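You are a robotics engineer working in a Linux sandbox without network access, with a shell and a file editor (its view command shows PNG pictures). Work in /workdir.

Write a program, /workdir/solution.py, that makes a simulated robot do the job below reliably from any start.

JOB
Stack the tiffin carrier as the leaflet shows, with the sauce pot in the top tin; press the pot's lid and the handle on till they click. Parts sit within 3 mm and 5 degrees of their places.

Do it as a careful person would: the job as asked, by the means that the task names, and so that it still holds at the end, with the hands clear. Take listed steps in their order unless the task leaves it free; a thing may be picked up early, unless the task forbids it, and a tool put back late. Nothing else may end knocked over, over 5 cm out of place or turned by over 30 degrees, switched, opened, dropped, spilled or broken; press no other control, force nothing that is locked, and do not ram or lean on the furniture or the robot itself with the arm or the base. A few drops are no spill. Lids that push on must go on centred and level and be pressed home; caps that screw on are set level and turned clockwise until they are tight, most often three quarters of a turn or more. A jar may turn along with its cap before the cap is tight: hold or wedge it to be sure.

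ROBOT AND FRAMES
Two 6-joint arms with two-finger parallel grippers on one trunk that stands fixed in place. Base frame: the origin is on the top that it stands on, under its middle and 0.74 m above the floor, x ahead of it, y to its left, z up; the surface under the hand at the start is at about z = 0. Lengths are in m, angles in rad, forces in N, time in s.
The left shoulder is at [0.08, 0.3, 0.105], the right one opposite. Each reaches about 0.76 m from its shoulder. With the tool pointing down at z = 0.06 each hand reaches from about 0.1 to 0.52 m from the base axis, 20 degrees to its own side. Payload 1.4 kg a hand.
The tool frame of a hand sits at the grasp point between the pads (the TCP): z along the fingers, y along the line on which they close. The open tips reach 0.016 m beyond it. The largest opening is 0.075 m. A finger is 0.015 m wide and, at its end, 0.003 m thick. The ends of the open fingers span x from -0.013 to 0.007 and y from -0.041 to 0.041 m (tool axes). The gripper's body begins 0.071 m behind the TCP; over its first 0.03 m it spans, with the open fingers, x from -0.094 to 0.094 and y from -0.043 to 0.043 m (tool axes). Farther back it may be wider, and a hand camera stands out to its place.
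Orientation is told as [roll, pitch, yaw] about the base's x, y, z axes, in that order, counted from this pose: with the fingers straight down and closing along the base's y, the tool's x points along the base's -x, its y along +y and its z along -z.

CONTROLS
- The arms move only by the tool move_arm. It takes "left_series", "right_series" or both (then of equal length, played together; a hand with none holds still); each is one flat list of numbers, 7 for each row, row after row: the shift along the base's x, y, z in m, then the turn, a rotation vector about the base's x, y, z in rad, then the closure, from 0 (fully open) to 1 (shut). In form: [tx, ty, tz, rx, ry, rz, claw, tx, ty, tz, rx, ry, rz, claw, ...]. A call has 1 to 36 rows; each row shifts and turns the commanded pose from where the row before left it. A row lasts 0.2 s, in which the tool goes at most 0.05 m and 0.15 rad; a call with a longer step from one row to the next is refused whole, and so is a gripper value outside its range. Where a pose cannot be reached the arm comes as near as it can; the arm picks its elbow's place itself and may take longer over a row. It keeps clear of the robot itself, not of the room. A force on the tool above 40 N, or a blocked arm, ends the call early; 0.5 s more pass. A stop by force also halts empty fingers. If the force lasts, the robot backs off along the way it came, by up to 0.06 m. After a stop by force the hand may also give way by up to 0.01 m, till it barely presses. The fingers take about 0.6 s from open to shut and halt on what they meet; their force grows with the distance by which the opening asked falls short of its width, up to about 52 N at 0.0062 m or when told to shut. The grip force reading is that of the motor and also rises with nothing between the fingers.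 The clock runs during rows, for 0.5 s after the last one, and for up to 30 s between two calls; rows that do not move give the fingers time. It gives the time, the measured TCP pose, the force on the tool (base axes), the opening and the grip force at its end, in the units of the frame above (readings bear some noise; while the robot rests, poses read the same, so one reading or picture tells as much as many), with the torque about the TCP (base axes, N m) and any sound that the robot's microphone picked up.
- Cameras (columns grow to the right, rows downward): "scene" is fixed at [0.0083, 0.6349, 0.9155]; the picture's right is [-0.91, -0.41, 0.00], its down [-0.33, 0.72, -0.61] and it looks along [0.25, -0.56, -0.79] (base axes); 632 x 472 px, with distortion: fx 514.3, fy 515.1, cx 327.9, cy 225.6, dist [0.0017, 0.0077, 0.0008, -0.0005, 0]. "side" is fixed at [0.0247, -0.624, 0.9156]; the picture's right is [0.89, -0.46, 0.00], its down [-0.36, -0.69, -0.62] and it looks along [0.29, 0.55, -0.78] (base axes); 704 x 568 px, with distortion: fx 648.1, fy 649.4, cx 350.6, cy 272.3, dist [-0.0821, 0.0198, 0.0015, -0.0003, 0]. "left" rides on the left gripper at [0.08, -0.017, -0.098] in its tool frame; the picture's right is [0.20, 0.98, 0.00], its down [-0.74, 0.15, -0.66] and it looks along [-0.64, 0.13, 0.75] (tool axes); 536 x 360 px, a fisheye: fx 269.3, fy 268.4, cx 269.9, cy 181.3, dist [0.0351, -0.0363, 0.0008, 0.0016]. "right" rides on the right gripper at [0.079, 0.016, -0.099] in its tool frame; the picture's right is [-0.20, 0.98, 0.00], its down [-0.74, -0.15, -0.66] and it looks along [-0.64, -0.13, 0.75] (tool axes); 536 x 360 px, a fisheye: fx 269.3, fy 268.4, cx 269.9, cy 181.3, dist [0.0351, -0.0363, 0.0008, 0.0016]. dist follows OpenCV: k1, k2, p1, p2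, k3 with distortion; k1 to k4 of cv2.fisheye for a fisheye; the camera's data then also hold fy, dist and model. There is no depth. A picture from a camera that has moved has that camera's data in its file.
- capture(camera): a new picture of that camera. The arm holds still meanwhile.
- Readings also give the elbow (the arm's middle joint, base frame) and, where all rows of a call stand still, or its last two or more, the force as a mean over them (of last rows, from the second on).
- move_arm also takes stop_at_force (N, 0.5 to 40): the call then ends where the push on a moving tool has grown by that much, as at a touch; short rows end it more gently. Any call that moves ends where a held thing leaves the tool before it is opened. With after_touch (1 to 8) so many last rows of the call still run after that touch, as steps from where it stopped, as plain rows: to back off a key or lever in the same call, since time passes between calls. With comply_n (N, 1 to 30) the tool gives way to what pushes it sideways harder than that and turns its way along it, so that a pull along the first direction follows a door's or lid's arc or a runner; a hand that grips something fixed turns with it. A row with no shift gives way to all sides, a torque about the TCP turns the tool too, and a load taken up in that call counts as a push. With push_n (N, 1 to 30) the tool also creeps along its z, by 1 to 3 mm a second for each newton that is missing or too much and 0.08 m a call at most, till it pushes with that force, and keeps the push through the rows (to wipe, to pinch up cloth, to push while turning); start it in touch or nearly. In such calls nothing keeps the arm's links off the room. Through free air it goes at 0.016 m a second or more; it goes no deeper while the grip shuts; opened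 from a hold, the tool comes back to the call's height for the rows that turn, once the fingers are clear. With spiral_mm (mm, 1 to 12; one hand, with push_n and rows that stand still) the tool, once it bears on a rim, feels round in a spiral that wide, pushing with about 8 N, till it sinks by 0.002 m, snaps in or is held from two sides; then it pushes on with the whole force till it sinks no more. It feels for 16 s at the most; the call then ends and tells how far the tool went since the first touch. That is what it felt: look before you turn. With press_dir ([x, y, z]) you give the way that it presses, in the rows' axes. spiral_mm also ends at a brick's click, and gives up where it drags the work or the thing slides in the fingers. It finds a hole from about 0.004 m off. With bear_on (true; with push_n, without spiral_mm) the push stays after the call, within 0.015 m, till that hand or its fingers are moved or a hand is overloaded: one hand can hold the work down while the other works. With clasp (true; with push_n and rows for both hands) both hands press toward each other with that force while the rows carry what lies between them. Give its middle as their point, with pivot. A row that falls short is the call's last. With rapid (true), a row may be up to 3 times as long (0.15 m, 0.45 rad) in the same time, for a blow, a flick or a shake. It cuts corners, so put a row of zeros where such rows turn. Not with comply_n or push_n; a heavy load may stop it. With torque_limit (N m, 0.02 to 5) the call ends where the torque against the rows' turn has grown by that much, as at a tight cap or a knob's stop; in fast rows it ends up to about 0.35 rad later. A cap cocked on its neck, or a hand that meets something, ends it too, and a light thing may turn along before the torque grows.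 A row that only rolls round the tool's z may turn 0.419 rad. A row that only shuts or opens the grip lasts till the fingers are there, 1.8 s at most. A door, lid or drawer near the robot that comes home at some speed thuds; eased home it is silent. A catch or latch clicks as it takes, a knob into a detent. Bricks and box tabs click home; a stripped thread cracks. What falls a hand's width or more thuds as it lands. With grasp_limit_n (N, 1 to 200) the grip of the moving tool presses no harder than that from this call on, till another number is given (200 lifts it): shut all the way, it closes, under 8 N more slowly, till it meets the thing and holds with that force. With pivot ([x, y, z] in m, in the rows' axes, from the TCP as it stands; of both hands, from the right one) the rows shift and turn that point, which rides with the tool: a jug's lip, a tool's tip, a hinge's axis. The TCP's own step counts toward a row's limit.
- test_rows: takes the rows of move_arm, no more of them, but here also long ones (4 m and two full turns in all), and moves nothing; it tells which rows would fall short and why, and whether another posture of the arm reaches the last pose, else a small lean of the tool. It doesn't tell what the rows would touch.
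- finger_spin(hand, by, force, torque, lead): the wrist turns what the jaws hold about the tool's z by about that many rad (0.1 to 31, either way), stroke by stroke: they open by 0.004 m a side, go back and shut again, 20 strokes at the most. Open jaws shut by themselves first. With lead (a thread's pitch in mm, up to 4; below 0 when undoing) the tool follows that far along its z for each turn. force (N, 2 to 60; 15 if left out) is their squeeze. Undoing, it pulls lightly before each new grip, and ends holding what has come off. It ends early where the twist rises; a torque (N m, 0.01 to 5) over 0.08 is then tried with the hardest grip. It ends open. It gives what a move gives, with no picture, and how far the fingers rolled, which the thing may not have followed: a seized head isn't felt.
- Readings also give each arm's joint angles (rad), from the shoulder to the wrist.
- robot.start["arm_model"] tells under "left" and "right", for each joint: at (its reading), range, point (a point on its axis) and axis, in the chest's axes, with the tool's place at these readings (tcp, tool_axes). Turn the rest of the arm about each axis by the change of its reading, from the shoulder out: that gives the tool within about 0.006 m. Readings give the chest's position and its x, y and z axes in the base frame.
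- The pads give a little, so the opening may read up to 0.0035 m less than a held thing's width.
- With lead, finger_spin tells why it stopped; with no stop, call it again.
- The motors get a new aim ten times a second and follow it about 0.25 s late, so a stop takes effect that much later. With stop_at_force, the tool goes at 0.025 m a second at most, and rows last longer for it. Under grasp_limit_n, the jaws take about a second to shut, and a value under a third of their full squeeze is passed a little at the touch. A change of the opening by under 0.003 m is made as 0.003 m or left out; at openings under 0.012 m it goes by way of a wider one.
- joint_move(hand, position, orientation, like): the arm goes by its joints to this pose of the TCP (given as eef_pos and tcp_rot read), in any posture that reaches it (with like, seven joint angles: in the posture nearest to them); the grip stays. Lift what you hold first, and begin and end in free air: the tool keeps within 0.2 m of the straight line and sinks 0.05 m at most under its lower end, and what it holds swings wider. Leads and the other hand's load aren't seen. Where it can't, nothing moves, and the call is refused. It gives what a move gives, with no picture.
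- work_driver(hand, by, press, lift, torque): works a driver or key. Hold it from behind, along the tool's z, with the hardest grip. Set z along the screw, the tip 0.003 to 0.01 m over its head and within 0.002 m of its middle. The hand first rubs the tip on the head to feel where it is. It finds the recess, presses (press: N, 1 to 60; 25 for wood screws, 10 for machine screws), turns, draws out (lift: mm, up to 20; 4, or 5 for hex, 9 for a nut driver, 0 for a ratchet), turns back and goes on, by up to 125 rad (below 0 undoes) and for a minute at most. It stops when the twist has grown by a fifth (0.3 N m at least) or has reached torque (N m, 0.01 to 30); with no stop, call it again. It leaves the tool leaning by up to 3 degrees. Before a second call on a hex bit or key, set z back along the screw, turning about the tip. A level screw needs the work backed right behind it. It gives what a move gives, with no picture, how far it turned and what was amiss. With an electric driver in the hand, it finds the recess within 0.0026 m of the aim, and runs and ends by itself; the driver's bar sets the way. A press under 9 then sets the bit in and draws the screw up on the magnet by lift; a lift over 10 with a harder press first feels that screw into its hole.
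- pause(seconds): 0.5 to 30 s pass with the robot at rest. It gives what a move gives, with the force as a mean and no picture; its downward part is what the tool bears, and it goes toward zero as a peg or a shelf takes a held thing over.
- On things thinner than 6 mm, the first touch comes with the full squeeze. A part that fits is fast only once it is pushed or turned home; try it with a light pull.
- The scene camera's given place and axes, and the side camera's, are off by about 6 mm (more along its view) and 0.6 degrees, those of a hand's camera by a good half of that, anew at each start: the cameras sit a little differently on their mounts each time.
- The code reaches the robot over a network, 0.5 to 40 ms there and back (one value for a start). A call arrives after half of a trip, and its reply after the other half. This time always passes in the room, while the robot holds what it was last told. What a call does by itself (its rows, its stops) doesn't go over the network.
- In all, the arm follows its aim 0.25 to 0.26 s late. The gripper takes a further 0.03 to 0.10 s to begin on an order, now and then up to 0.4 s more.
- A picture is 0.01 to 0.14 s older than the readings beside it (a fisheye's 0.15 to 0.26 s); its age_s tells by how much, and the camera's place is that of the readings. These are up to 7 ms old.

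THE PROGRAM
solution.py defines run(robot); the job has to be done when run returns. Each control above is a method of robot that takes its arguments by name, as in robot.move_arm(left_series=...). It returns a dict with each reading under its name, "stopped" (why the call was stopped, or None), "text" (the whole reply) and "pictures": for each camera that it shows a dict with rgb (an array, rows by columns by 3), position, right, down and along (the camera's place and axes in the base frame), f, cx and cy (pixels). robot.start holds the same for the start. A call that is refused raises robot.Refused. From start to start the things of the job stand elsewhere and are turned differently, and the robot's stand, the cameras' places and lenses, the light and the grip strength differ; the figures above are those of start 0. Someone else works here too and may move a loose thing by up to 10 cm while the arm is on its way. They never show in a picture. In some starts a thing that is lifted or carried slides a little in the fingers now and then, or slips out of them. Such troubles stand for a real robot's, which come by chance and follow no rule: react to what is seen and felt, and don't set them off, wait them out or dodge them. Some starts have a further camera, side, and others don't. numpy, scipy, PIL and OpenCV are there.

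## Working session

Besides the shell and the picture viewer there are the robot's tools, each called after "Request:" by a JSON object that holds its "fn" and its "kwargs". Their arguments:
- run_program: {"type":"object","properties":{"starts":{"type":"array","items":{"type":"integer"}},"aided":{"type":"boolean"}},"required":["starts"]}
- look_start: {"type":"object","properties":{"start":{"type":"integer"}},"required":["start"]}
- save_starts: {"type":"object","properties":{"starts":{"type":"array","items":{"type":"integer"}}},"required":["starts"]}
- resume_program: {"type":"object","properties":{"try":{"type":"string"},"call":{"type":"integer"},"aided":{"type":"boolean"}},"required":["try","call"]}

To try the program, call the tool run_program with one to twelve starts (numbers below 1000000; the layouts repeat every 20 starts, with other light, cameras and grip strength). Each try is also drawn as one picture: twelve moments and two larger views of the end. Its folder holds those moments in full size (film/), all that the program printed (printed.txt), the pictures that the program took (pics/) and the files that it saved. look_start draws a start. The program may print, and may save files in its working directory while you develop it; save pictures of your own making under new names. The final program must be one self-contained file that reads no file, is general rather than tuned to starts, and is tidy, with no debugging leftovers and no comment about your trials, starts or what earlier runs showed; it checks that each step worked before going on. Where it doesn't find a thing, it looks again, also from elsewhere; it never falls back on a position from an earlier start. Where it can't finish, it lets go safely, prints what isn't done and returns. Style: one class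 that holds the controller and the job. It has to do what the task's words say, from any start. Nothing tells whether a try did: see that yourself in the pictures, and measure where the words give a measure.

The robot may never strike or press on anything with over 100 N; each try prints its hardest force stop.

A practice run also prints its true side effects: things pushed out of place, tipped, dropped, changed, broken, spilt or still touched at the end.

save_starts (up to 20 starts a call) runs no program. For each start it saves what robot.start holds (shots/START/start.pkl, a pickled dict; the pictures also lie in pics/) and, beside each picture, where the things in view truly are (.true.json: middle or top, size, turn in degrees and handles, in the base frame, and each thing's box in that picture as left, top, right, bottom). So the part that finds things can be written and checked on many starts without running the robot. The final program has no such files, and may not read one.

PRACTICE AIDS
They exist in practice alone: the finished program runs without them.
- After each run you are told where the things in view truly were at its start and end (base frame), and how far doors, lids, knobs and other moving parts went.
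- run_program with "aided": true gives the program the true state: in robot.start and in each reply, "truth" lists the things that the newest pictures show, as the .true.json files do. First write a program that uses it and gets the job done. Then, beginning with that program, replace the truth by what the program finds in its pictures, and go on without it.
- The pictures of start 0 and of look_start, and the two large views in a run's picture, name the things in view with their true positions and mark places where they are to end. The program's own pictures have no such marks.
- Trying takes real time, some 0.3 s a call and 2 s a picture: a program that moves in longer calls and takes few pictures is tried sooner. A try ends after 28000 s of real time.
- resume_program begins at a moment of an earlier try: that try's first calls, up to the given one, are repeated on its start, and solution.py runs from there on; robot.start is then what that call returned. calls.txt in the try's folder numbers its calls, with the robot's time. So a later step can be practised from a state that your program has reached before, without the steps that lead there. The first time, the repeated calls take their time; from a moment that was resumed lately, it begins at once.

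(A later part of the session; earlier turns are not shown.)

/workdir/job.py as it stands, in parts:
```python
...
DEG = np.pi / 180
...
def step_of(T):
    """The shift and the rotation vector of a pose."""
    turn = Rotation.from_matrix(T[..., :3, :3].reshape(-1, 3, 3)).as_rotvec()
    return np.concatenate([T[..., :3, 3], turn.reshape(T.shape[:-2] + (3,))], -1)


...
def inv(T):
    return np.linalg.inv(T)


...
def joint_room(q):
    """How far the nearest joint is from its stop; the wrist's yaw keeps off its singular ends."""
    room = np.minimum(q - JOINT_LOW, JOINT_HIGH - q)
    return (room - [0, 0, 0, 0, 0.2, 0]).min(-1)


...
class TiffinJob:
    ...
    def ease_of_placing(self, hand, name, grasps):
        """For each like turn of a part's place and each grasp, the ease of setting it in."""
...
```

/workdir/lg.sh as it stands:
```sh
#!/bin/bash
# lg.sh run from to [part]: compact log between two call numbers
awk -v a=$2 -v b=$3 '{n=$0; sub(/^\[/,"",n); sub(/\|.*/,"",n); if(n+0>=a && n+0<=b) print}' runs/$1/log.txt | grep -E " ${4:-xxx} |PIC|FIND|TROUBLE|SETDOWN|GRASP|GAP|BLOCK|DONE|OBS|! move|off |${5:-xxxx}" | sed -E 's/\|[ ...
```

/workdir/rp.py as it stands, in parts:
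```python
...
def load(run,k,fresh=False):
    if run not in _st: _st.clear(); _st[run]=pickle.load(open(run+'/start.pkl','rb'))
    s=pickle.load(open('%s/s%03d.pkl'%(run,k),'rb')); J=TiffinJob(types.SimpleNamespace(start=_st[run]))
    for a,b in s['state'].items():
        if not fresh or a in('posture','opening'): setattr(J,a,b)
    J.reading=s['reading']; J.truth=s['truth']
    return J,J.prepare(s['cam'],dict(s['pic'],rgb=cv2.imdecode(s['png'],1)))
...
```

```bash
cd /workdir && echo ---320; W=120 ./lg.sh 024_start320 425 503 pink "creep" | tail -42; echo ---333; W=120 ./lg.sh 024_start333 395 432 pink
```

```text
---320
[433] creep 11 [ 0.5 -1.3 2.4 0.6 0.5 0.1] [ 0.5 0.1 -1.3]
[434] PIC 89 right [434] pink sup 0.60 sh 0.61 sur 4 e[-3.5 1.2 0.1] y-0.4 t1/1
[435] PIC 90 left [435] pink sup 0.85 sh 0.56 sur 2 e[-3.4 1.2 0.1] y-0.4 t1/1
[435] off pink h61: 1.6 -2.3 t0.8 [ 0.5 0.1 -1.3] ([0.355, 0.002, 0.216], -90.0, 1) ([0.355, 0.0, 0.113], -90.0)
[438] ! move_arm {'left hand out of reach, approached as far as the arm can': 'row 9 (row 9: joint 4 at its end (1 is at
[446] creep 11 [ 1.3 -1.5 4.5 0.5 0. 0.1] [-0.6 -0.6 -1.3]
[447] PIC 91 right [447] pink sup 0.59 sh 0.61 sur 5 e[-3.1 1.7 0.3] y-0.7 t0/1
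[448] PIC 92 left [448] pink sup 0.87 sh 0.56 sur 2 e[-3.2 1.7 -0.5] y-0.7 t0/1
[448] off pink h61: 1.8 -5.0 t0.4 [-0.6 -0.6 -1.3] ([0.354, 0.001, 0.214], -90.0, 1) ([0.355, 0.0, 0.113], -90.0)
[449] ! move_arm {'left hand out of reach, approached as far as the arm can': 'row 6 (row 6: joint 4 at its end (1 is at
[459] creep 11 [ 1.1 -1.2 2. 0.5 0.5 -0.2] [ 0.1 0.2 -1.9]
[460] PIC 93 right [460] pink sup 0.60 sh 0.62 sur 2 e[-3. 1. -0.5] y-0.2 t1/1
[461] PIC 94 left [461] pink sup 0.86 sh 0.56 sur 2 e[-3. 1. -0.5] y-0.2 t1/1
[461] off pink h61: 1.9 -2.1 t0.5 [ 0.1 0.2 -1.9] ([0.354, 0.002, 0.217], -90.0, 1) ([0.355, 0.0, 0.113], -90.0)
[473] creep 12 [ 1.3 -1.2 4.4 0.3 0.1 -0.1] [ 0.1 -0.2 -1.6]
[474] PIC 95 right [474] pink sup 0.59 sh 0.62 sur 4 e[-3.3 1.4 -0.6] y-0.3 t0/1
[475] PIC 96 left [475] pink sup 0.85 sh 0.56 sur 3 e[-3.4 1.3 -0.6] y-0.3 t0/1
[475] off pink h61: 2.2 -5.1 t0.3 [ 0.1 -0.2 -1.6] ([0.354, 0.002, 0.214], -90.0, 1) ([0.355, 0.0, 0.113], -90.0)
[476] ! move_arm {'left hand out of reach, approached as far as the arm can': 'row 6 (row 6: joint 4 at its end (1 is at
[484] creep 9 [ 1. -1.6 3.2 0.5 0.3 0.1] [ 0.8 0.3 -1.3]
[485] PIC 97 right [485] pink sup 0.66 sh 0.62 sur 7 e[-3. 1. -0.9] y-0.5 t1/1
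[486] PIC 98 left [486] pink sup 0.85 sh 0.56 sur 2 e[-3. 1. -0.9] y-0.5 t1/1
[486] off pink h61: 1.8 -3.4 t0.7 [ 0.8 0.3 -1.3] ([0.354, 0.002, 0.216], -90.0, 1) ([0.355, 0.0, 0.113], -90.0)
[486] TROUBLE the pink part does not line up
[486] off pink h0: 1.8 57.6 t0.7 [ 0.8 0.3 -1.3] ([0.354, 0.002, 0.216], -90.0, 1) ([0.355, 0.0, 0.113], -90.0)
[494] creep 8 [ 0.7 -1.3 1.9 0.6 0.5 0.1] [ 0.6 0.1 -2. ]
[498] creep 4 [ 0.1 -0.3 -0. -0. -0.3 -0.3] [ 0.2 -0.9 -0.8]
[502] PIC 99 right [502] pink sup 0.86 sh 0.52 sur 4 e[-4.2 1.8 -0.1] y0.1 t0/0
[503] PIC 100 left [503] pink sup 0.85 sh 0.56 sur 2 e[-3.8 1.3 -0.5] y-0.0 t0/0
[503] SETDOWN
[503] GRASP pink left take 0.92 both 0.92 lean 36
[503] GRASP pink left take 0.93 both 0.93 lean 30
[503] GRASP pink left take 0.96 both 0.96 lean 30
[503] GRASP pink left take 0.97 both 0.96 lean 30
[503] GRASP pink left take 0.92 both 0.92 lean 30
[503] GRASP pink left take 0.93 both 0.93 lean 33
[503] GRASP pink left take 0.98 both 0.93 lean 36
[503] GRASP pink left take 0.92 both 0.92 lean 30
[503] GRASP pink left take 0.90 both 0.90 lean 33
[503] GRASP pink left take 0.93 both 0.93 lean 30
---333
[396] PIC 88 right [396] pink sup 0.72 sh 0.59 sur 3 e[-8.4 -2.8 0.8] y0.6 t0/0
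[397] PIC 89 left [397] pink sup 0.88 sh 0.54 sur 2 e[-8.1 -2.9 0.9] y0.6 t0/0
[397] off pink h61: 0.6 -0.5 t0.1 [ 0.5 0.1 -0.6] ([0.405, 0.05, 0.217], 89.0, 0) ([0.404, 0.05, 0.113], -90.0)
[400] PIC 90 right [400] pink sup 0.73 sh 0.58 sur 1 e[-7.1 -2.8 0.3] y0.6 t0/0
[401] PIC 91 left [401] pink sup 0.80 sh 0.53 sur 1 e[-7.1 -2.9 0.2] y0.6 t0/0
[401] off pink h47: 1.1 -0.2 t0.2 [ 0.9 0.6 -1.3] ([0.404, 0.051, 0.204], 89.0, 0) ([0.404, 0.05, 0.113], -90.0)
[404] PIC 92 right [404] pink sup 0.76 sh 0.50 sur 1 e[-7.7 -2.4 1.2] y0.1 t0/0
[405] PIC 93 left [405] pink sup 0.86 sh 0.52 sur 13 e[-7.7 -2.4 1.1] y0.1 t0/0
[405] off pink h10: 0.9 1.6 t0.3 [ 0.1 -0.9 -1.8] ([0.405, 0.051, 0.168], 89.0, 0) ([0.404, 0.05, 0.113], -90.0)
[415] PIC 94 right [415] pink sup 0.70 sh 0.51 sur 43 e[-9.3 -6.4 2.2] y3.5 t1/2
[416] PIC 95 left [416] pink sup 0.84 sh 0.52 sur 35 e[-8.2 -3.1 1.1] y-0.1 t1/2
[416] off pink h0: 5.4 5.0 t0.6 [-0.2 0.7 2.9] ([0.405, 0.051, 0.159], 89.0, 2) ([0.404, 0.05, 0.113], -90.0)
[416] TROUBLE the pink part does not go down into its place
[416] off pink h0: 5.4 5.0 t0.6 [-0.2 0.7 2.9] ([0.405, 0.051, 0.159], 89.0, 2) ([0.404, 0.05, 0.113], -90.0)
[432] PIC 96 right [432] pink sup 0.76 sh 0.67 sur 8 e[-5.5 -2.5 1.6] y0.1 t0/0
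```

```bash
cd /workdir && echo ---335; W=130 ./lg.sh 024_start335 255 301 yellow "creep" | tail -26; echo; W=130 ./lg.sh 024_start335 908 930 handle; echo ---337; W=130 ./lg.sh 024_start337 128 150 green "frame"
```

```text
---335
[262] creep 12 [ 1.4 -1.8 0.3 0. -0.2 -0. ] [ 0.5 -0.2 -2.5]
[263] PIC 55 right [263] yellow sup 0.70 sh 0.71 sur 3 e[-13.6 -8.2 0. ] y-0.2 t0/0
[264] PIC 56 left [264] yellow sup 0.87 sh 0.60 sur 4 e[-13.6 -8.2 -0. ] y-0.1 t0/0
[264] off yellow h143: 2.0 -0.5 t0.3 [ 0.5 -0.2 -2.5] ([0.404, 0.005, 0.218], -90.0, 0) ([0.405, 0.0, 0.113], -90.0)
[275] creep 11 [-2.1 2.6 -3.5 0.9 0.9 -0.2] [ 0. 0.3 -2.7]
[276] PIC 57 right [276] yellow sup 0.69 sh 0.71 sur 10 e[-13.7 -8.8 -0.5] y0.1 t2/1
[277] PIC 58 left [277] yellow sup 0.85 sh 0.60 sur 3 e[-12.8 -9.8 2.5] y0.1 t2/1
[277] off yellow h143: 4.5 4.0 t1.7 [ 0. 0.3 -2.7] ([0.406, 0.001, 0.22], -90.0, 1) ([0.405, 0.0, 0.113], -90.0)
[286] creep 9 [-0.3 0. -0.2 0.4 0.2 0. ] [-0.7 0.3 -3.3]
[287] PIC 59 right [287] yellow sup 0.64 sh 0.71 sur 4 e[-13.7 -8.2 -0.8] y-0.0 t1/1
[288] PIC 60 left [288] yellow sup 0.86 sh 0.60 sur 2 e[-13.7 -8.1 -0.8] y-0.0 t1/1
[288] off yellow h143: 8.4 -0.3 t0.8 [-0.7 0.3 -3.3] ([0.404, 0.002, 0.219], -90.0, 1) ([0.405, 0.0, 0.113], -90.0)
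[294] ! move_arm {'left hand out of reach, approached as far as the arm can': 'row 4 (row 4: joint 4 at its end (1 is at the shoul
[299] creep 11 [ 1.8 -1.7 3.9 0.3 0.2 0.1] [ 0.2 0.1 -2.2]
[300] PIC 61 right [300] yellow sup 0.62 sh 0.71 sur 1 e[-13.3 -7.4 -0.6] y-0.6 t1/0
[301] PIC 62 left [301] yellow sup 0.83 sh 0.60 sur 1 e[-13.3 -7.4 -0.4] y-0.6 t1/0
[301] off yellow h143: 2.6 -2.9 t0.6 [ 0.2 0.1 -2.2] ([0.406, 0.003, 0.216], -93.0, 0) ([0.405, 0.0, 0.113], -90.0)
[301] TROUBLE the yellow part does not line up
[301] off yellow h0: 2.6 140.1 t0.6 [ 0.2 0.1 -2.2] ([0.406, 0.003, 0.216], -93.0, 0) ([0.405, 0.0, 0.113], -90.0)

[915] PIC 175 left [915] handle sup 0.63 sh 0.82 sur 0 e[-12.6 -8.2 -2.1] y-1.1 t1/0
[922] PIC 176 left [922] TROUBLE the handle part is not seen at the stack
[922] FIND handle
[928] PIC 177 right [928] handle sup 0.54 sh 0.97 sur 2 e[-12.1 -6. -1.1] y-1.1 t1/0
[928] off handle h0: 0.9 -0.4 t0.8 ([0.405, 0.0, 0.234], -90.0, 0) ([0.405, 0.0, 0.113], -90.0)
[928] DONE handle ([0.405, 0.0, 0.234], -90.0, 0, [0.205, 0.262])
---337
[134] PIC 35 left [134] green sup 0.78 sh 0.56 sur 1 e[-8. 7.7 -0.7] y0.2 t0/1
[134] frame sup 0.63 sh 0.60 sur 2 e[-7.5 7.2 -0.5] y0.2 t0/0
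[135] PIC 36 right [135] green sup 0.93 sh 0.54 sur 2 e[-7.9 7.8 -0.6] y0.2 t0/1
[135] frame sup 0.89 sh 0.32 sur 3 e[-7.5 7.3 -0.5] y0.2 t0/0
[135] off green h0: 0.8 -0.3 t0.3 [-0.4 0. 0.9] ([0.406, 0.0, 0.035], -90.0, 1) ([0.405, 0.0, 0.113], -90.0)
[140] PIC 37 left [140] frame sup 0.75 sh 0.59 sur 3 e[-7.5 7.2 -0.5] y0.2 t0/0
[141] PIC 38 right [141] TROUBLE the green part is not seen at the stack
[141] FIND green
[147] PIC 39 left [147] green sup 0.75 sh 0.64 sur 0 e[-7.5 7.6 -0.1] y0.6 t1/0
[147] frame sup 0.77 sh 0.64 sur 3 e[-6.8 6.9 -0.5] y-0.0 t0/0
[147] off green h0: 1.3 -0.1 t0.7 ([0.406, 0.0, 0.035], -90.0, 0) ([0.405, 0.0, 0.113], -90.0)
[147] DONE green ([0.406, 0.0, 0.035], -90.0, 0, [0.012, 0.057])
[147] FIND yellow
[150] PIC 40 left [150] green sup 0.72 sh 0.72 sur 1 e[-7.4 7.5 -0.4] y0.2 t0/0
[150] frame sup 0.75 sh 0.65 sur 2 e[-6.7 6.9 -0.5] y-0.0 t0/0
[150] GRASP yellow left take 0.95 both 0.95 lean 33
```

```bash
cd /workdir && export OMP_NUM_THREADS=1; grep -h "out of reach" runs/024_start320/log.txt runs/024_start335/log.txt | cut -c80-260 | head -8; grep "GRASP" runs/024_start320/log.txt | sed -n 4p;  grep "GRASP" runs/024_start335/log.txt | sed -n 3,4p; python - <<'E'
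from rp import *
for run,ks,n in (('024_start320',(84,86,90,92,94),'pink'),('024_start335',(47,50,56,58,60,62),'yellow')):
  for k in ks:
    J,v=load('runs/'+run,k); print(k,J.posture['left'].round(2), joint_room(J.posture['left']).round(2),(J.value['left','joints']/DEG).round(1), J.holder and (J.ease_of_placing('left',n,inv(J.value[n])[None])[:,0].round(2), step_of(inv(J.value[n])).round(3)))
E
```

```text
can': 'row 18 (row 18: joint 4 at its end (1 is at the shoulder); short by 0.004 m and 0.0 rad)'}
can': 'row 2 (row 2: joint 4 at its end (1 is at the shoulder); short by 0.003 m and 0.0 rad)'}
can': 'row 9 (row 9: joint 4 at its end (1 is at the shoulder); short by 0.003 m and 0.0 rad)'}
can': 'row 6 (row 6: joint 4 at its end (1 is at the shoulder); short by 0.003 m and 0.0 rad)'}
can': 'row 6 (row 6: joint 4 at its end (1 is at the shoulder); short by 0.003 m and 0.0 rad)'}
m can': "row 1 (row 1: the arm can't take that pose from this posture; short by 0.0 m and 0.052 rad)"}
an': "row 15 (row 15: the arm can't take that pose from this posture; short by 0.008 m and 0.017 rad)"}
can': 'row 4 (row 4: joint 4 at its end (1 is at the shoulder); short by 0.003 m and 0.0 rad)'}
[348|559] GRASP pink left take 0.97 both 0.97 lean 30
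[174|292] GRASP yellow left take 0.92 both 0.92 lean 30
[394|629] GRASP blue right take 0.94 both 0.94 lean 33
84 [-0.91  0.5   0.67  1.54  0.02  0.07] -0.01 [-0.4  0.5  1.  -0.9 -0.5 -0.6] (array([-0.52, -6.58]), array([-0.029,  0.045,  0.053,  2.811,  0.865, -0.582]))
86 [-0.91  0.5   0.67  1.54  0.03  0.07] -0.01 [-0.4  0.5  1.  -0.9 -0.5 -0.6] (array([-0.54, -6.58]), array([-0.029,  0.045,  0.053,  2.812,  0.862, -0.585]))
90 [-0.91  0.5   0.67  1.54  0.03  0.07] -0.0 [-0.4  0.5  0.9 -0.8 -0.5 -0.6] (array([-0.63, -6.56]), array([-0.028,  0.045,  0.053,  2.814,  0.859, -0.586]))
92 [-0.91  0.5   0.68  1.54  0.04  0.08] -0.0 [-0.4  0.5  0.9 -0.8 -0.5 -0.7] (array([-0.54, -6.57]), array([-0.028,  0.045,  0.053,  2.814,  0.858, -0.586]))
94 [-0.91  0.5   0.67  1.55  0.03  0.07] -0.01 [-0.4  0.5  0.9 -0.8 -0.5 -0.7] (array([-0.47, -6.57]), array([-0.028,  0.045,  0.053,  2.814,  0.858, -0.587]))
47 [-0.8   0.44  0.77  1.41  0.22  0.48] 0.13 [-0.3  0.6  0.1  3.2  0.2  0.7] (array([ 0.88, -5.86]), array([-0.011,  0.053,  0.049,  2.926,  0.326, -0.728]))
50 [-0.8   0.44  0.77  1.41  0.22  0.48] 0.13 [-0.3  0.7 -0.1  3.3  0.2  0.6] (array([ 0.79, -5.82]), array([-0.   ,  0.05 ,  0.049,  2.935,  0.284, -0.733]))
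56 [-0.79  0.48  0.69  1.48  0.24  0.51] 0.05 [-0.4  0.8 -0.2  3.3  0.1  0.6] (array([ 0.09, -5.69]), array([-0.009,  0.053,  0.051,  2.96 ,  0.293, -0.712]))
58 [-0.79  0.5   0.65  1.48  0.23  0.5 ] 0.05 [-0.4  0.8 -0.2  3.3  0.1  0.6] (array([ 0.06, -5.7 ]), array([-0.009,  0.053,  0.051,  2.959,  0.29 , -0.712]))
60 [-0.79  0.49  0.67  1.49  0.24  0.51] 0.05 [-0.4  0.9 -0.3  3.4  0.1  0.6] (array([-0.29, -5.59]), array([-0.009,  0.053,  0.051,  2.958,  0.29 , -0.712]))
62 [-0.77  0.48  0.7   1.49  0.27  0.59] 0.05 [-0.4  0.9 -0.3  3.4  0.1  0.6] (array([-0.21, -5.58]), array([-0.009,  0.053,  0.051,  2.957,  0.289, -0.711]))
```

```bash
cd /workdir && wc -l src/*.py && cat build.sh && cat src/a_geo.py
```

```text
  450 src/a_geo.py
  418 src/b_see.py
  168 src/c_find.py
  226 src/d_plan.py
  124 src/e_move.py
  128 src/f_look.py
  298 src/g_job.py
 1812 total
#!/bin/bash
# build.sh [debug modules]: joins the sources
cd /workdir; cat src/[a-z]_*.py > job.py; cat job.py "$@" > solution.py
"""Stacks the tiffin carrier: four tins, sauce pot, pot lid, cover and handle.

Outlines of the parts are fitted to the camera pictures. One Kalman filter holds the poses of
the parts together with the errors of the arms and cameras, so every look also calibrates.
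Poses are 4 x 4 matrices; a part's own frame lies in the middle of its underside.
"""
import contextlib
import functools
import itertools

import cv2
import numpy as np
from scipy.spatial import ConvexHull
from scipy.spatial.transform import Rotation

MM = 0.001
DEG = np.pi / 180
UP = np.array([0.0, 0.0, 1.0])


# ---------------------------------------------------------------- poses (all take batches)

def pose(step):
    """The pose for a shift and a rotation vector."""
    step = np.asarray(step, float)
    out = shift(step[..., :3])
    turns = Rotation.from_rotvec(step[..., 3:].reshape(-1, 3)).as_matrix()
    out[..., :3, :3] = turns.reshape(step.shape[:-1] + (3, 3))
    return out


def step_of(T):
    """The shift and the rotation vector of a pose."""
    turn = Rotation.from_matrix(T[..., :3, :3].reshape(-1, 3, 3)).as_rotvec()
    return np.concatenate([T[..., :3, 3], turn.reshape(T.shape[:-2] + (3,))], -1)


def shift(by):
    by = np.asarray(by, float)
    out = np.zeros(by.shape[:-1] + (4, 4)) + np.eye(4)
    out[..., :3, 3] = by
    return out


def spin(axis, angle):
    i, j = {'x': (1, 2), 'y': (2, 0), 'z': (0, 1)}[axis]
    out = np.zeros(np.shape(angle) + (4, 4)) + np.eye(4)
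    out[..., i, i] = out[..., j, j] = np.cos(angle)
    out[..., j, i] = np.sin(angle)
    out[..., i, j] = -out[..., j, i]
    return out


def inv(T):
    return np.linalg.inv(T)


def turned(T, vectors):
    return vectors @ np.swapaxes(T[..., :3, :3], -1, -2)


def placed(T, points):
    return turned(T, points) + T[..., None, :3, 3]


def unit(v):
    return v / (np.linalg.norm(v, axis=-1, keepdims=True) + 1e-12)


def gap_between(A, B):
    """The shift and the turn, in base axes, that take pose A to pose B."""
    return np.concatenate([B[..., :3, 3] - A[..., :3, 3], step_of(B @ inv(A))[..., 3:]], -1)


def moved(T, step):
    """Pose T shifted and turned about its own origin, in base axes."""
    step = np.asarray(step, float)
    out = pose(step) @ T
    out[..., :3, 3] = T[..., :3, 3] + step[..., :3]
    return out


def tilt_of(T):
    return np.arccos(np.clip(T[..., 2, 2], -1, 1))


def yaw_of(T):
    return np.arctan2(T[..., 1, 0], T[..., 0, 0])


def spread(across, upward, tilt, yaw):
    """A covariance from standard deviations in mm and degrees."""
    return np.diag(np.square([across * MM, across * MM, upward * MM,
                              tilt * DEG, tilt * DEG, yaw * DEG]))


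# ---------------------------------------------------------------- arms and cameras

SIDE = {'left': 1, 'right': -1}
OTHER = {'left': 'right', 'right': 'left'}
UPPER_ARM, FOREARM, FOREARM_BEND, WRIST = 0.264, 0.2522, 0.2402, 0.074
TCP_FROM_WRIST = np.array([0.044, 0.0, 0.1663])
JOINT_LOW = np.array([-2.58, -1.536, 0.44, -1.536, -1.536, -2.059])
JOINT_HIGH = np.array([2.58, 2.059, 3.054, 1.536, 1.536, 2.059])
STIFFNESS = np.array([62, 70, 62, 8.5, 8.5, 8.5])
FINGERS_DOWN = spin('y', np.pi)
OPEN = 0.075


def arm_root(hand):
    return np.array([0.06, 0.3 * SIDE[hand], 0.105])


def arm_links(hand, q):
    """Poses of upper arm, forearm, wrist and tool for joint angles q."""
    upper = shift(arm_root(hand)) @ spin('z', q[..., 0]) @ shift([0.02, 0, 0]) @ spin('y', q[..., 1])
    fore = upper @ shift(UP * UPPER_ARM) @ spin('y', q[..., 2] - FOREARM_BEND)
    wrist = fore @ shift(UP * FOREARM) @ spin('y', q[..., 3] + FOREARM_BEND) @ shift(UP * WRIST)
    return upper, fore, wrist, wrist @ spin('x', q[..., 4]) @ spin('z', q[..., 5]) @ shift(TCP_FROM_WRIST)


def tool_at(hand, q):
    return arm_links(hand, q)[3]


def joints_for(hand, T):
    """Joint angles for a tool pose; out of reach they lie beyond the elbow's range."""
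    w = T[..., :3, 3] - T[..., :3, :3] @ TCP_FROM_WRIST - arm_root(hand)
    swing = np.arctan2(w[..., 1], w[..., 0])
    M = spin('z', -swing) @ T
    pitch = (np.arctan2(M[..., 0, 2], M[..., 2, 2]) + 0.5) % (2 * np.pi) - 0.5
    r = np.hypot(w[..., 0], w[..., 1]) - 0.02 - WRIST * np.sin(pitch)
    z = w[..., 2] - WRIST * np.cos(pitch)
    c = (r * r + z * z - UPPER_ARM ** 2 - FOREARM ** 2) / (2 * UPPER_ARM * FOREARM)
    bend = np.arccos(np.clip(c, -1, 1))
    shoulder = np.arctan2(r, z) - np.arctan2(FOREARM * np.sin(bend), UPPER_ARM + FOREARM * np.cos(bend))
    elbow = bend + FOREARM_BEND
    return np.stack([swing, shoulder, elbow, pitch - shoulder - elbow,
                     -np.arcsin(np.clip(M[..., 1, 2], -1, 1)),
                     np.arctan2(M[..., 1, 0], M[..., 1, 1])], -1)


def joint_room(q):
    """How far the nearest joint is from its stop; the wrist's yaw keeps off its singular ends."""
    room = np.minimum(q - JOINT_LOW, JOINT_HIGH - q)
    return (room - [0, 0, 0, 0, 0.2, 0]).min(-1)


def lead_for(hand, q, wrench):
    """By how much the soft joints' aims must lead for the tool to bear this force and torque."""
    q = q[..., None, :]
    return -(gap_between(tool_at(hand, q), tool_at(hand, q + 1e-5 * np.eye(6))) / 1e-5) @ wrench / STIFFNESS


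def travel_of(change):
    """Roughly how far a change of the joint angles moves the arm."""
    return np.linalg.norm(change * [0.45, 0.45, 0.35, 0.25, 0.18, 0.12], axis=-1)


def pixels(lens, points):
    """Where points, given in a camera's axes, fall in its picture."""
    x, y, z = np.moveaxis(points, -1, 0)
    k = lens['dist']
    if lens['model'] == 'fisheye':
        r = np.hypot(x, y) + 1e-12
        angle = np.minimum(np.arctan2(r, z), 1.3)
        a2 = angle * angle
        scale = angle * (1 + a2 * (k[0] + a2 * (k[1] + a2 * (k[2] + a2 * k[3])))) / r
        u, v = x * scale, y * scale
    else:
        z = np.maximum(z, np.hypot(x, y) / 1.3 + 1e-9)
        x, y = x / z, y / z
        r2 = x * x + y * y
        scale = 1 + r2 * (k[0] + r2 * (k[1] + r2 * k[4]))
        u = x * scale + 2 * k[2] * x * y + k[3] * (r2 + 2 * x * x)
        v = y * scale + k[2] * (r2 + 2 * y * y) + 2 * k[3] * x * y
    return np.stack([lens['f'] * u + lens['cx'], lens['fy'] * v + lens['cy']], -1)


def in_picture(lens, uv, border=4):
    rows, columns = lens['rgb'].shape[:2]
    inside = ((uv >= border) & (uv < np.array([columns, rows]) - 1 - border)).all(-1)
    if lens['model'] == 'fisheye':
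        inside &= np.hypot(uv[..., 0] - lens['cx'], uv[..., 1] - lens['cy']) < lens['f'] - border
    return inside


def camera_pose(lens):
    T = shift(lens['position'])
    T[:3, :3] = Rotation.from_matrix(np.array([lens['right'], lens['down'], lens['along']]).T).as_matrix()
    return T


# ---------------------------------------------------------------- shapes (sizes in mm)

def circle(count):
    a = np.linspace(0, 2 * np.pi, count, endpoint=False)
    return np.stack([np.cos(a), np.sin(a), 0 * a], 1)


def solid(corners):
    """A convex body as the planes that bound it."""
    planes = ConvexHull(np.array(corners, float) * MM).equations
    return planes[np.unique(planes.round(5), axis=0, return_index=True)[1]]


def box(xs, ys, zs):
    return solid(list(itertools.product(xs, ys, zs)))


def drum(radius, low, high, x=0):
    return solid([p * radius + [x, 0, z] for p in circle(16 if radius > 12 else 8) for z in (low, high)])


def depth_outside(planes, points):
    return (points @ planes[:, :3].T + planes[:, 3]).max(-1)


def hides(planes, eye, points, grow):
    """Whether a convex body, grown by so much, lies between the eye and each point."""
    start = planes[:, :3] @ eye + planes[:, 3] - grow
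    slope = (points - eye) @ planes[:, :3].T + 1e-12
    crossing = -start / slope
    enter = np.where(slope < 0, crossing, 0).max(-1).clip(0)
    return enter < np.where(slope > 0, crossing, 1).min(-1).clip(None, 1)


def edge(points, tangents, outward, cue, tube=0.0, faces=None, show='always'):
    """Samples of an edge. With tube, the two flanks of a round bar along it are meant; with
    faces, it shows only as a 'contour' or a 'crease' between those two normals, or with the second 'face'."""
    return dict(points=points * MM, tangents=tangents, outward=outward, cue=cue,
                tube=np.reshape(tube, (-1, 1)) * MM, faces=faces, show=show,
                pitch=np.linalg.norm(points[1] - points[0]) * MM)


def hoop(radius, z, cue='any', x=0, show='always', face=1, tube=0.0):
    out = circle(int(np.clip(1.6 * radius + 8, 12, 80)))
    return edge(out * radius + [x, 0, z], np.cross(UP, out), out, cue, tube, (out, UP * face), show)


def bar(start, end, radius, cue='any', end_radius=None):
    start, end = np.array(start, float), np.array(end, float)
    count = int(np.clip(np.linalg.norm(end - start) / 3.5, 3, 44))
    t = (np.arange(count)[:, None] + 0.5) / count
    along = np.tile(unit(end - start), (count, 1))
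    tube = radius + t * ((end_radius or radius) - radius)
    return edge(start + t * (end - start), along, np.cross(along, unit(np.ones(3))), cue, tube)


def can(radius, low, high, cue, x=0, crease='any'):
    """The outline of an upright cylinder."""
    return [hoop(radius, low, cue, x, 'contour', -1), hoop(radius, high, cue, x, 'contour'),
            bar([x, 0, low], [x, 0, high], radius, cue)] + (
                [hoop(radius, high, crease, x, 'crease')] if crease else [])


def outline(edges, eye):
    """Points, tangents, outward directions, cues and spacings of edges, as seen from the eye."""
    found = []
    for e in edges:
        points, sight = e['points'], unit(eye - e['points'])
        flanks = [(points, e['outward'], e['cue'])]
        keep = np.ones(len(points), bool)
        if e['tube'].any():
            side = unit(np.cross(e['tangents'], sight))
            flanks = [(points + sign * side * e['tube'], sign * side, e['cue']) for sign in (1, -1)]
            keep = np.abs((e['tangents'] * sight).sum(1)) < 0.97
        elif e['show'] != 'always':
            first, second = [(normal * sight).sum(1) > 0 for normal in e['faces']]
            keep = {'contour': first != second, 'crease': first & second, 'face': second}[e['show']]
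            flanks = [(points, e['faces'][0] + e['faces'][1], e['cue'])]
        for at, outward, cue in flanks:
            count = keep.sum()
            found.append((at[keep], e['tangents'][keep], outward[keep],
                          np.full(count, cue, object), np.full(count, e['pitch'])))
    return [np.concatenate(column) for column in zip(*found)]


def reach_of(seen, cov):
    """By how many pixels edge samples may be off, when their part's pose is as unsure as cov."""
    return np.sqrt(((seen['slope'] @ cov) * seen['slope']).sum(1).mean())


def studs(*rings):
    """Points round circles (radius, z, x), which stand for a carried part's skin."""
    return np.vstack([circle(max(6, int(r / 1.7))) * r + [x, 0, z] for r, z, x in rings]) * MM


def top_patch(radius, z):
    return (circle(6) * radius + [0, 0, z]) * MM


def wall_patch(radius, *heights):
    return np.vstack([circle(24)[[-3, -2, -1, 0, 1, 2, 3]] * radius + [0, 0, z] for z in heights]) * MM


ROD_X, ROD_TOP, BOARD = 68, 209 * MM, 8 * MM
ENDS = (-ROD_X, ROD_X)
TINS = ('green', 'yellow', 'blue', 'pink')
# Hue in degrees, its tolerance, and the least and most chroma of each paint.
PAINTS = {'green': (159, 22, 0.22, 2), 'yellow': (81, 11, 0.5, 2), 'blue': (243, 20, 0.3, 2),
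          'pink': (16, 15, 0.16, 0.5), 'red': (39, 11, 0.45, 2), 'wood': (59, 10, 0.22, 0.7),
          'cream': (76, 16, 0.1, 0.3), 'white': (0, 180, 0, 0.22)}


def guides(height):
    """The mouths of the two holes that take the rods."""
    return np.array([[x, 0, height] for x in ENDS]) * MM


def tin_shape(colour):
    eyelets = [e for x in ENDS for e in can(9.5, 28, 36, 'any', x) + [hoop(3.8, 36, 'any', x)]]
    body = [hoop(53.6, 43.3, 'dark on ' + colour, tube=1.8), bar([0, 0, 6], [0, 0, 41], 55, colour),
            hoop(54.8, 3.8, colour, 0, 'contour', -1)]
    return dict(edges=body + eyelets, body=body, marks=eyelets, turn=np.pi, guides=guides(28),
                solids=[drum(55, 2, 44)] + [drum(9.5, 28, 36, x) for x in ENDS],
                skin=studs((53, 0, 0), (55, 22, 0), (55, 45, 0), *[(9.5, 30, x) for x in ENDS]),
                patches={colour: wall_patch(55, 12, 22)})


def handle_shape():
    edges = [bar([-30, 0, 48], [30, 0, 48], 8.9, 'wood')]
    edges += [bar([-55, y, 3], [55, y, 3], 0) for y in (-13, 13)]
    for s in (-1, 1):
        wire = [[44 * s, 0, 48], [55 * s, 0, 48], [63 * s, 0, 43], [68 * s, 0, 33], [68 * s, 0, 17]]
        edges += [bar(a, b, 2.7) for a, b in zip(wire, wire[1:])] + can(9.5, 0, 16, 'any', ROD_X * s)
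        edges += [bar([30 * s, 0, 48], [43 * s, 0, 48], 8.9, 'wood', 5.8)]
    wood = solid([[x, 9 * c, 48 + 9 * s] for x in (-40, 40) for c, s, _ in circle(8)])
    return dict(edges=edges, turn=np.pi, guides=guides(0),
                solids=[wood, box((-57, 57), (-13, 13), (0, 3))] + [drum(9.5, 0, 16, x) for x in ENDS],
                bulk=[box((-77, 77), (-11, 11), (0, 55))],
                skin=studs(*[(11, z, x) for x in range(-68, 69, 17) for z in (0, 50)]),
                patches={'wood': np.array([[x, 0, 48] for x in (-25, -12, 0, 12, 25)]) * MM})


def frame_shape():
    disc = [hoop(56, 3.4)]
    rods = [bar([x, 0, 8], [x, 0, 203], 2.9) for x in ENDS]
    tips = [bar([x, 0, 203], [x, 0, 209], 2.9, 'any', 1.2) for x in ENDS]
    tabs = [bar([58 * s, y, 3.4], [77 * s, y, 3.4], 0) for s in (-1, 1) for y in (-10, 10)]
    return dict(edges=disc + rods + tips + tabs, body=disc, marks=rods + tips, turn=np.pi,
                solids=[drum(3, 0, 209, x) for x in ENDS] + [drum(56, 0, 3)])


def leaflet_shape():
    corners = [[0, -210, 0], [0, 210, 0], [150, 210, 260], [150, -210, 260]]
    edges = [bar(corners[i], corners[i - 1], 0) for i in range(4)]
    return dict(edges=edges, turn=2 * np.pi, solids=[solid(corners + [[193, y, 0] for y in (-210, 210)])])


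SHAPES = {colour: tin_shape(colour) for colour in TINS}
SHAPES.update(
    handle=handle_shape(), frame=frame_shape(), leaflet=leaflet_shape(),
    pot=dict(edges=[hoop(18, 26.8, 'red', 0, 'contour', -1), hoop(17.5, 22, 'red'), hoop(20.1, 25.6),
                    hoop(20, 15.3, show='face'), hoop(22.1, 14.4, show='face'),
                    hoop(20.8, 0.7, show='contour', face=-1), hoop(20.4, 0.1, show='crease', face=-1),
                    bar([0, 0, 4], [0, 0, 14], 21.8, 'any', 22.2), bar([0, 0, 17], [0, 0, 25], 20.5)],
             solids=[drum(22.2, 1, 15), drum(20.3, 15, 26.8)], hollow=(18, 26.8, 22),
             skin=studs((22, 0, 0), (22, 27, 0)), patches={'red': top_patch(6, 22), 'white': wall_patch(22.2, 7, 13)}),
    lid=dict(edges=can(24.4, 0, 14.2, 'red', crease=None), solids=[drum(24.4, 0, 15)],
             skin=studs((24.5, 0, 0), (24.5, 16, 0)), patches={'red': top_patch(17, 15)}),
    cover=dict(edges=[hoop(55, 6.6, 'cream', 0, 'contour'), hoop(55, 5, 'cream', 0, 'contour', -1),
                      bar([0, 0, 11], [0, 0, 25], 11.5, 'dark'), hoop(11.5, 26, 'dark', 0, 'contour')],
               solids=[drum(55, 3, 7), drum(11.5, 7, 28)],
               skin=studs((55, 0, 0), (11, 28, 0)), patches={'cream': top_patch(36, 7), 'dark': top_patch(6, 28)}))
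# The share of its outline that has to lie on edges for a part to count as found.
PROOF = dict(dict.fromkeys(TINS, 0.68), cover=0.88, lid=0.83, pot=0.7, handle=0.62, frame=0.72, leaflet=0.9)
SHAPES['pink']['hollow'] = (51, 44, 5)


@functools.lru_cache
def hand_solids(gap):
    """Fingers, rail and motor of a gripper with this opening, in its tool frame."""
    blade = [(7, 0, 16), (-9, 0, 16), (7, 3, 16), (-9, 3, 16), (12, 0, -68), (12, 32, -68), (12, 32, -54),
             (-55, 0, -45), (-55, 0, -68), (-55, 32, -68)]
    heel = [(-50, 0, -42), (-50, 0, -76), (-50, 32, -76), (-94, 0, -57), (-94, 0, -76), (-94, 32, -76)]
    fingers = [solid([(x, s * (y + gap / MM / 2), z) for x, y, z in piece])
               for s in (-1, 1) for piece in (blade, heel)]
    return fingers + [box((-94, 12), (-49, 49), (-98, -65)), drum(31, -215, -95, -44)]


def hand_balls(hand, gap):
    """Balls (x, y, z, radius) that cover a gripper and its camera, in its tool frame."""
    finger = [(2, 1, 12, 4), (-6, 1, 12, 4), (2, 2, 2, 6), (-9, 2, 2, 6), (3, 3, -10, 7), (-14, 3, -10, 7),
              (3, 6, -24, 9), (-22, 6, -24, 9), (0, 10, -40, 12), (-20, 10, -40, 12), (-40, 8, -40, 11),
              (0, 18, -60, 16), (-28, 18, -60, 16), (-56, 16, -62, 16), (-82, 14, -68, 15)]
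    balls = [(x, s * (y + gap / MM / 2), z, r) for s in (-1, 1) for x, y, z, r in finger]
    balls += [(x, y, -82, 20) for x in (-78, -53, -28, -4) for y in (-32, 0, 32)]
    balls += [(-44, 0, z, 33) for z in (-115, -145, -175, -200)] + [(-82, 0, -108, 20)]
    balls += [(x, -0.18 * x * SIDE[hand], -127, 14) for x in (0, 20, 40, 60)]
    return np.array(balls + [(88, -18 * SIDE[hand], -118, 25)]) * MM


# Balls that cover upper arm, forearm and wrist, each in its link's frame.
LINK_BALLS = [np.array([(0, 0, z, 50) for z in (0, 66, 132, 198, 264)]) * MM,
              np.array([(-45, 0, 30, 48), (-40, 0, 90, 40), (-25, 0, 145, 38), (-12, 0, 200, 38),
                        (0, 0, 252, 45)]) * MM,
              np.array([(-72, 0, 0, 46), (-35, 0, -45, 40)]) * MM]

FINGER_BALLS, HAND_BALLS = 30, len(hand_balls('left', 0))
BLADE_BALLS = [i for i in range(FINGER_BALLS) if i % 15 < 8]
# The trunk between the arms, its pole and the wall; and where the leaflet may stand.
FIXTURES = [box((-100, 80), (-300, 300), (0, 80)), drum(70, 0, 130), drum(35, 0, 900),
            box((740, 900), (-900, 900), (0, 900))]
TALL_THINGS = box((300, 800), (-360, 460), (0, 280))


# ---------------------------------------------------------------- grasps and places

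def grasp_family(spots, pad, leans, heel_down=25):
    """Tool poses that put the pads' point at depth pad on each spot and close along its y.
    The fingers' wide heels may lean downward only by so many degrees."""
    return np.array([spot @ spin('z', flip) @ spin('y', lean * DEG) @ FINGERS_DOWN @ shift([MM, 0, -pad * MM])
                     for spot in spots for flip in (0, np.pi)
                     for lean in [-lean for lean in leans] + [lean for lean in leans if lean <= heel_down]])


def upright_grasps(height, pad):
    return grasp_family([shift(UP * height * MM)], pad, range(10, 51, 5))


def like_turns(name):
    """The turns about its own z that leave a part as it is."""
    return spin('z', np.arange(0, 2 * np.pi - 1e-6, SHAPES[name].get('turn', 10 * DEG)))


def toppled(name, T):
    return name == 'pot' and tilt_of(T) > 50 * DEG


TOPPLED_GRASPS = grasp_family([shift(UP * 11 * MM)], 11, range(50, 181, 5), 180)
RIM_SPOTS = [spin('z', a * DEG) @ shift([53.6 * MM, 0, 39.5 * MM]) @ spin('z', np.pi / 2) for a in range(30, 151, 5)]
WOOD_SPOTS = [shift(UP * 48 * MM) @ spin('x', roll * DEG) for roll in range(-110, 111, 10)]
# For each part, in the leaflet's order: what it sits on and how high, how far above that it is
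# brought in and lined up, its width between the fingers, the squeeze (N) and its grasps.
STEPS = {colour: dict(on='frame', height=4 + 41 * i, hover=184 - 41 * i, entry=184 - 41 * i, width=4, squeeze=200,
                      grasps=grasp_family(RIM_SPOTS, 11, range(24, 46, 3), 0)) for i, colour in enumerate(TINS)}
STEPS.update(
    pot=dict(on='pink', height=6.7, hover=50, entry=16, width=42, squeeze=20, grasps=upright_grasps(21, 11)),
    lid=dict(on='pot', height=16.4, hover=33, entry=15, width=48, squeeze=200, grasps=upright_grasps(11, 12), click=2),
    cover=dict(on='pink', height=41.2, hover=14, entry=10, width=23, squeeze=40, grasps=upright_grasps(20, 11)),
    handle=dict(on='frame', height=197.4, hover=20, entry=17, width=18, squeeze=200, click=2,
                grasps=grasp_family(WOOD_SPOTS, 12, range(5, 56, 10), 45)))
TAKING_ROOM, LEAVING_ROOM = 14, 9
HARDEST_PRESS = 33
PARK = np.array([0.0, -0.75, 2.0, 1.25, 0.0, 0.0])


class Trouble(Exception):
    """A step did not work out."""
```

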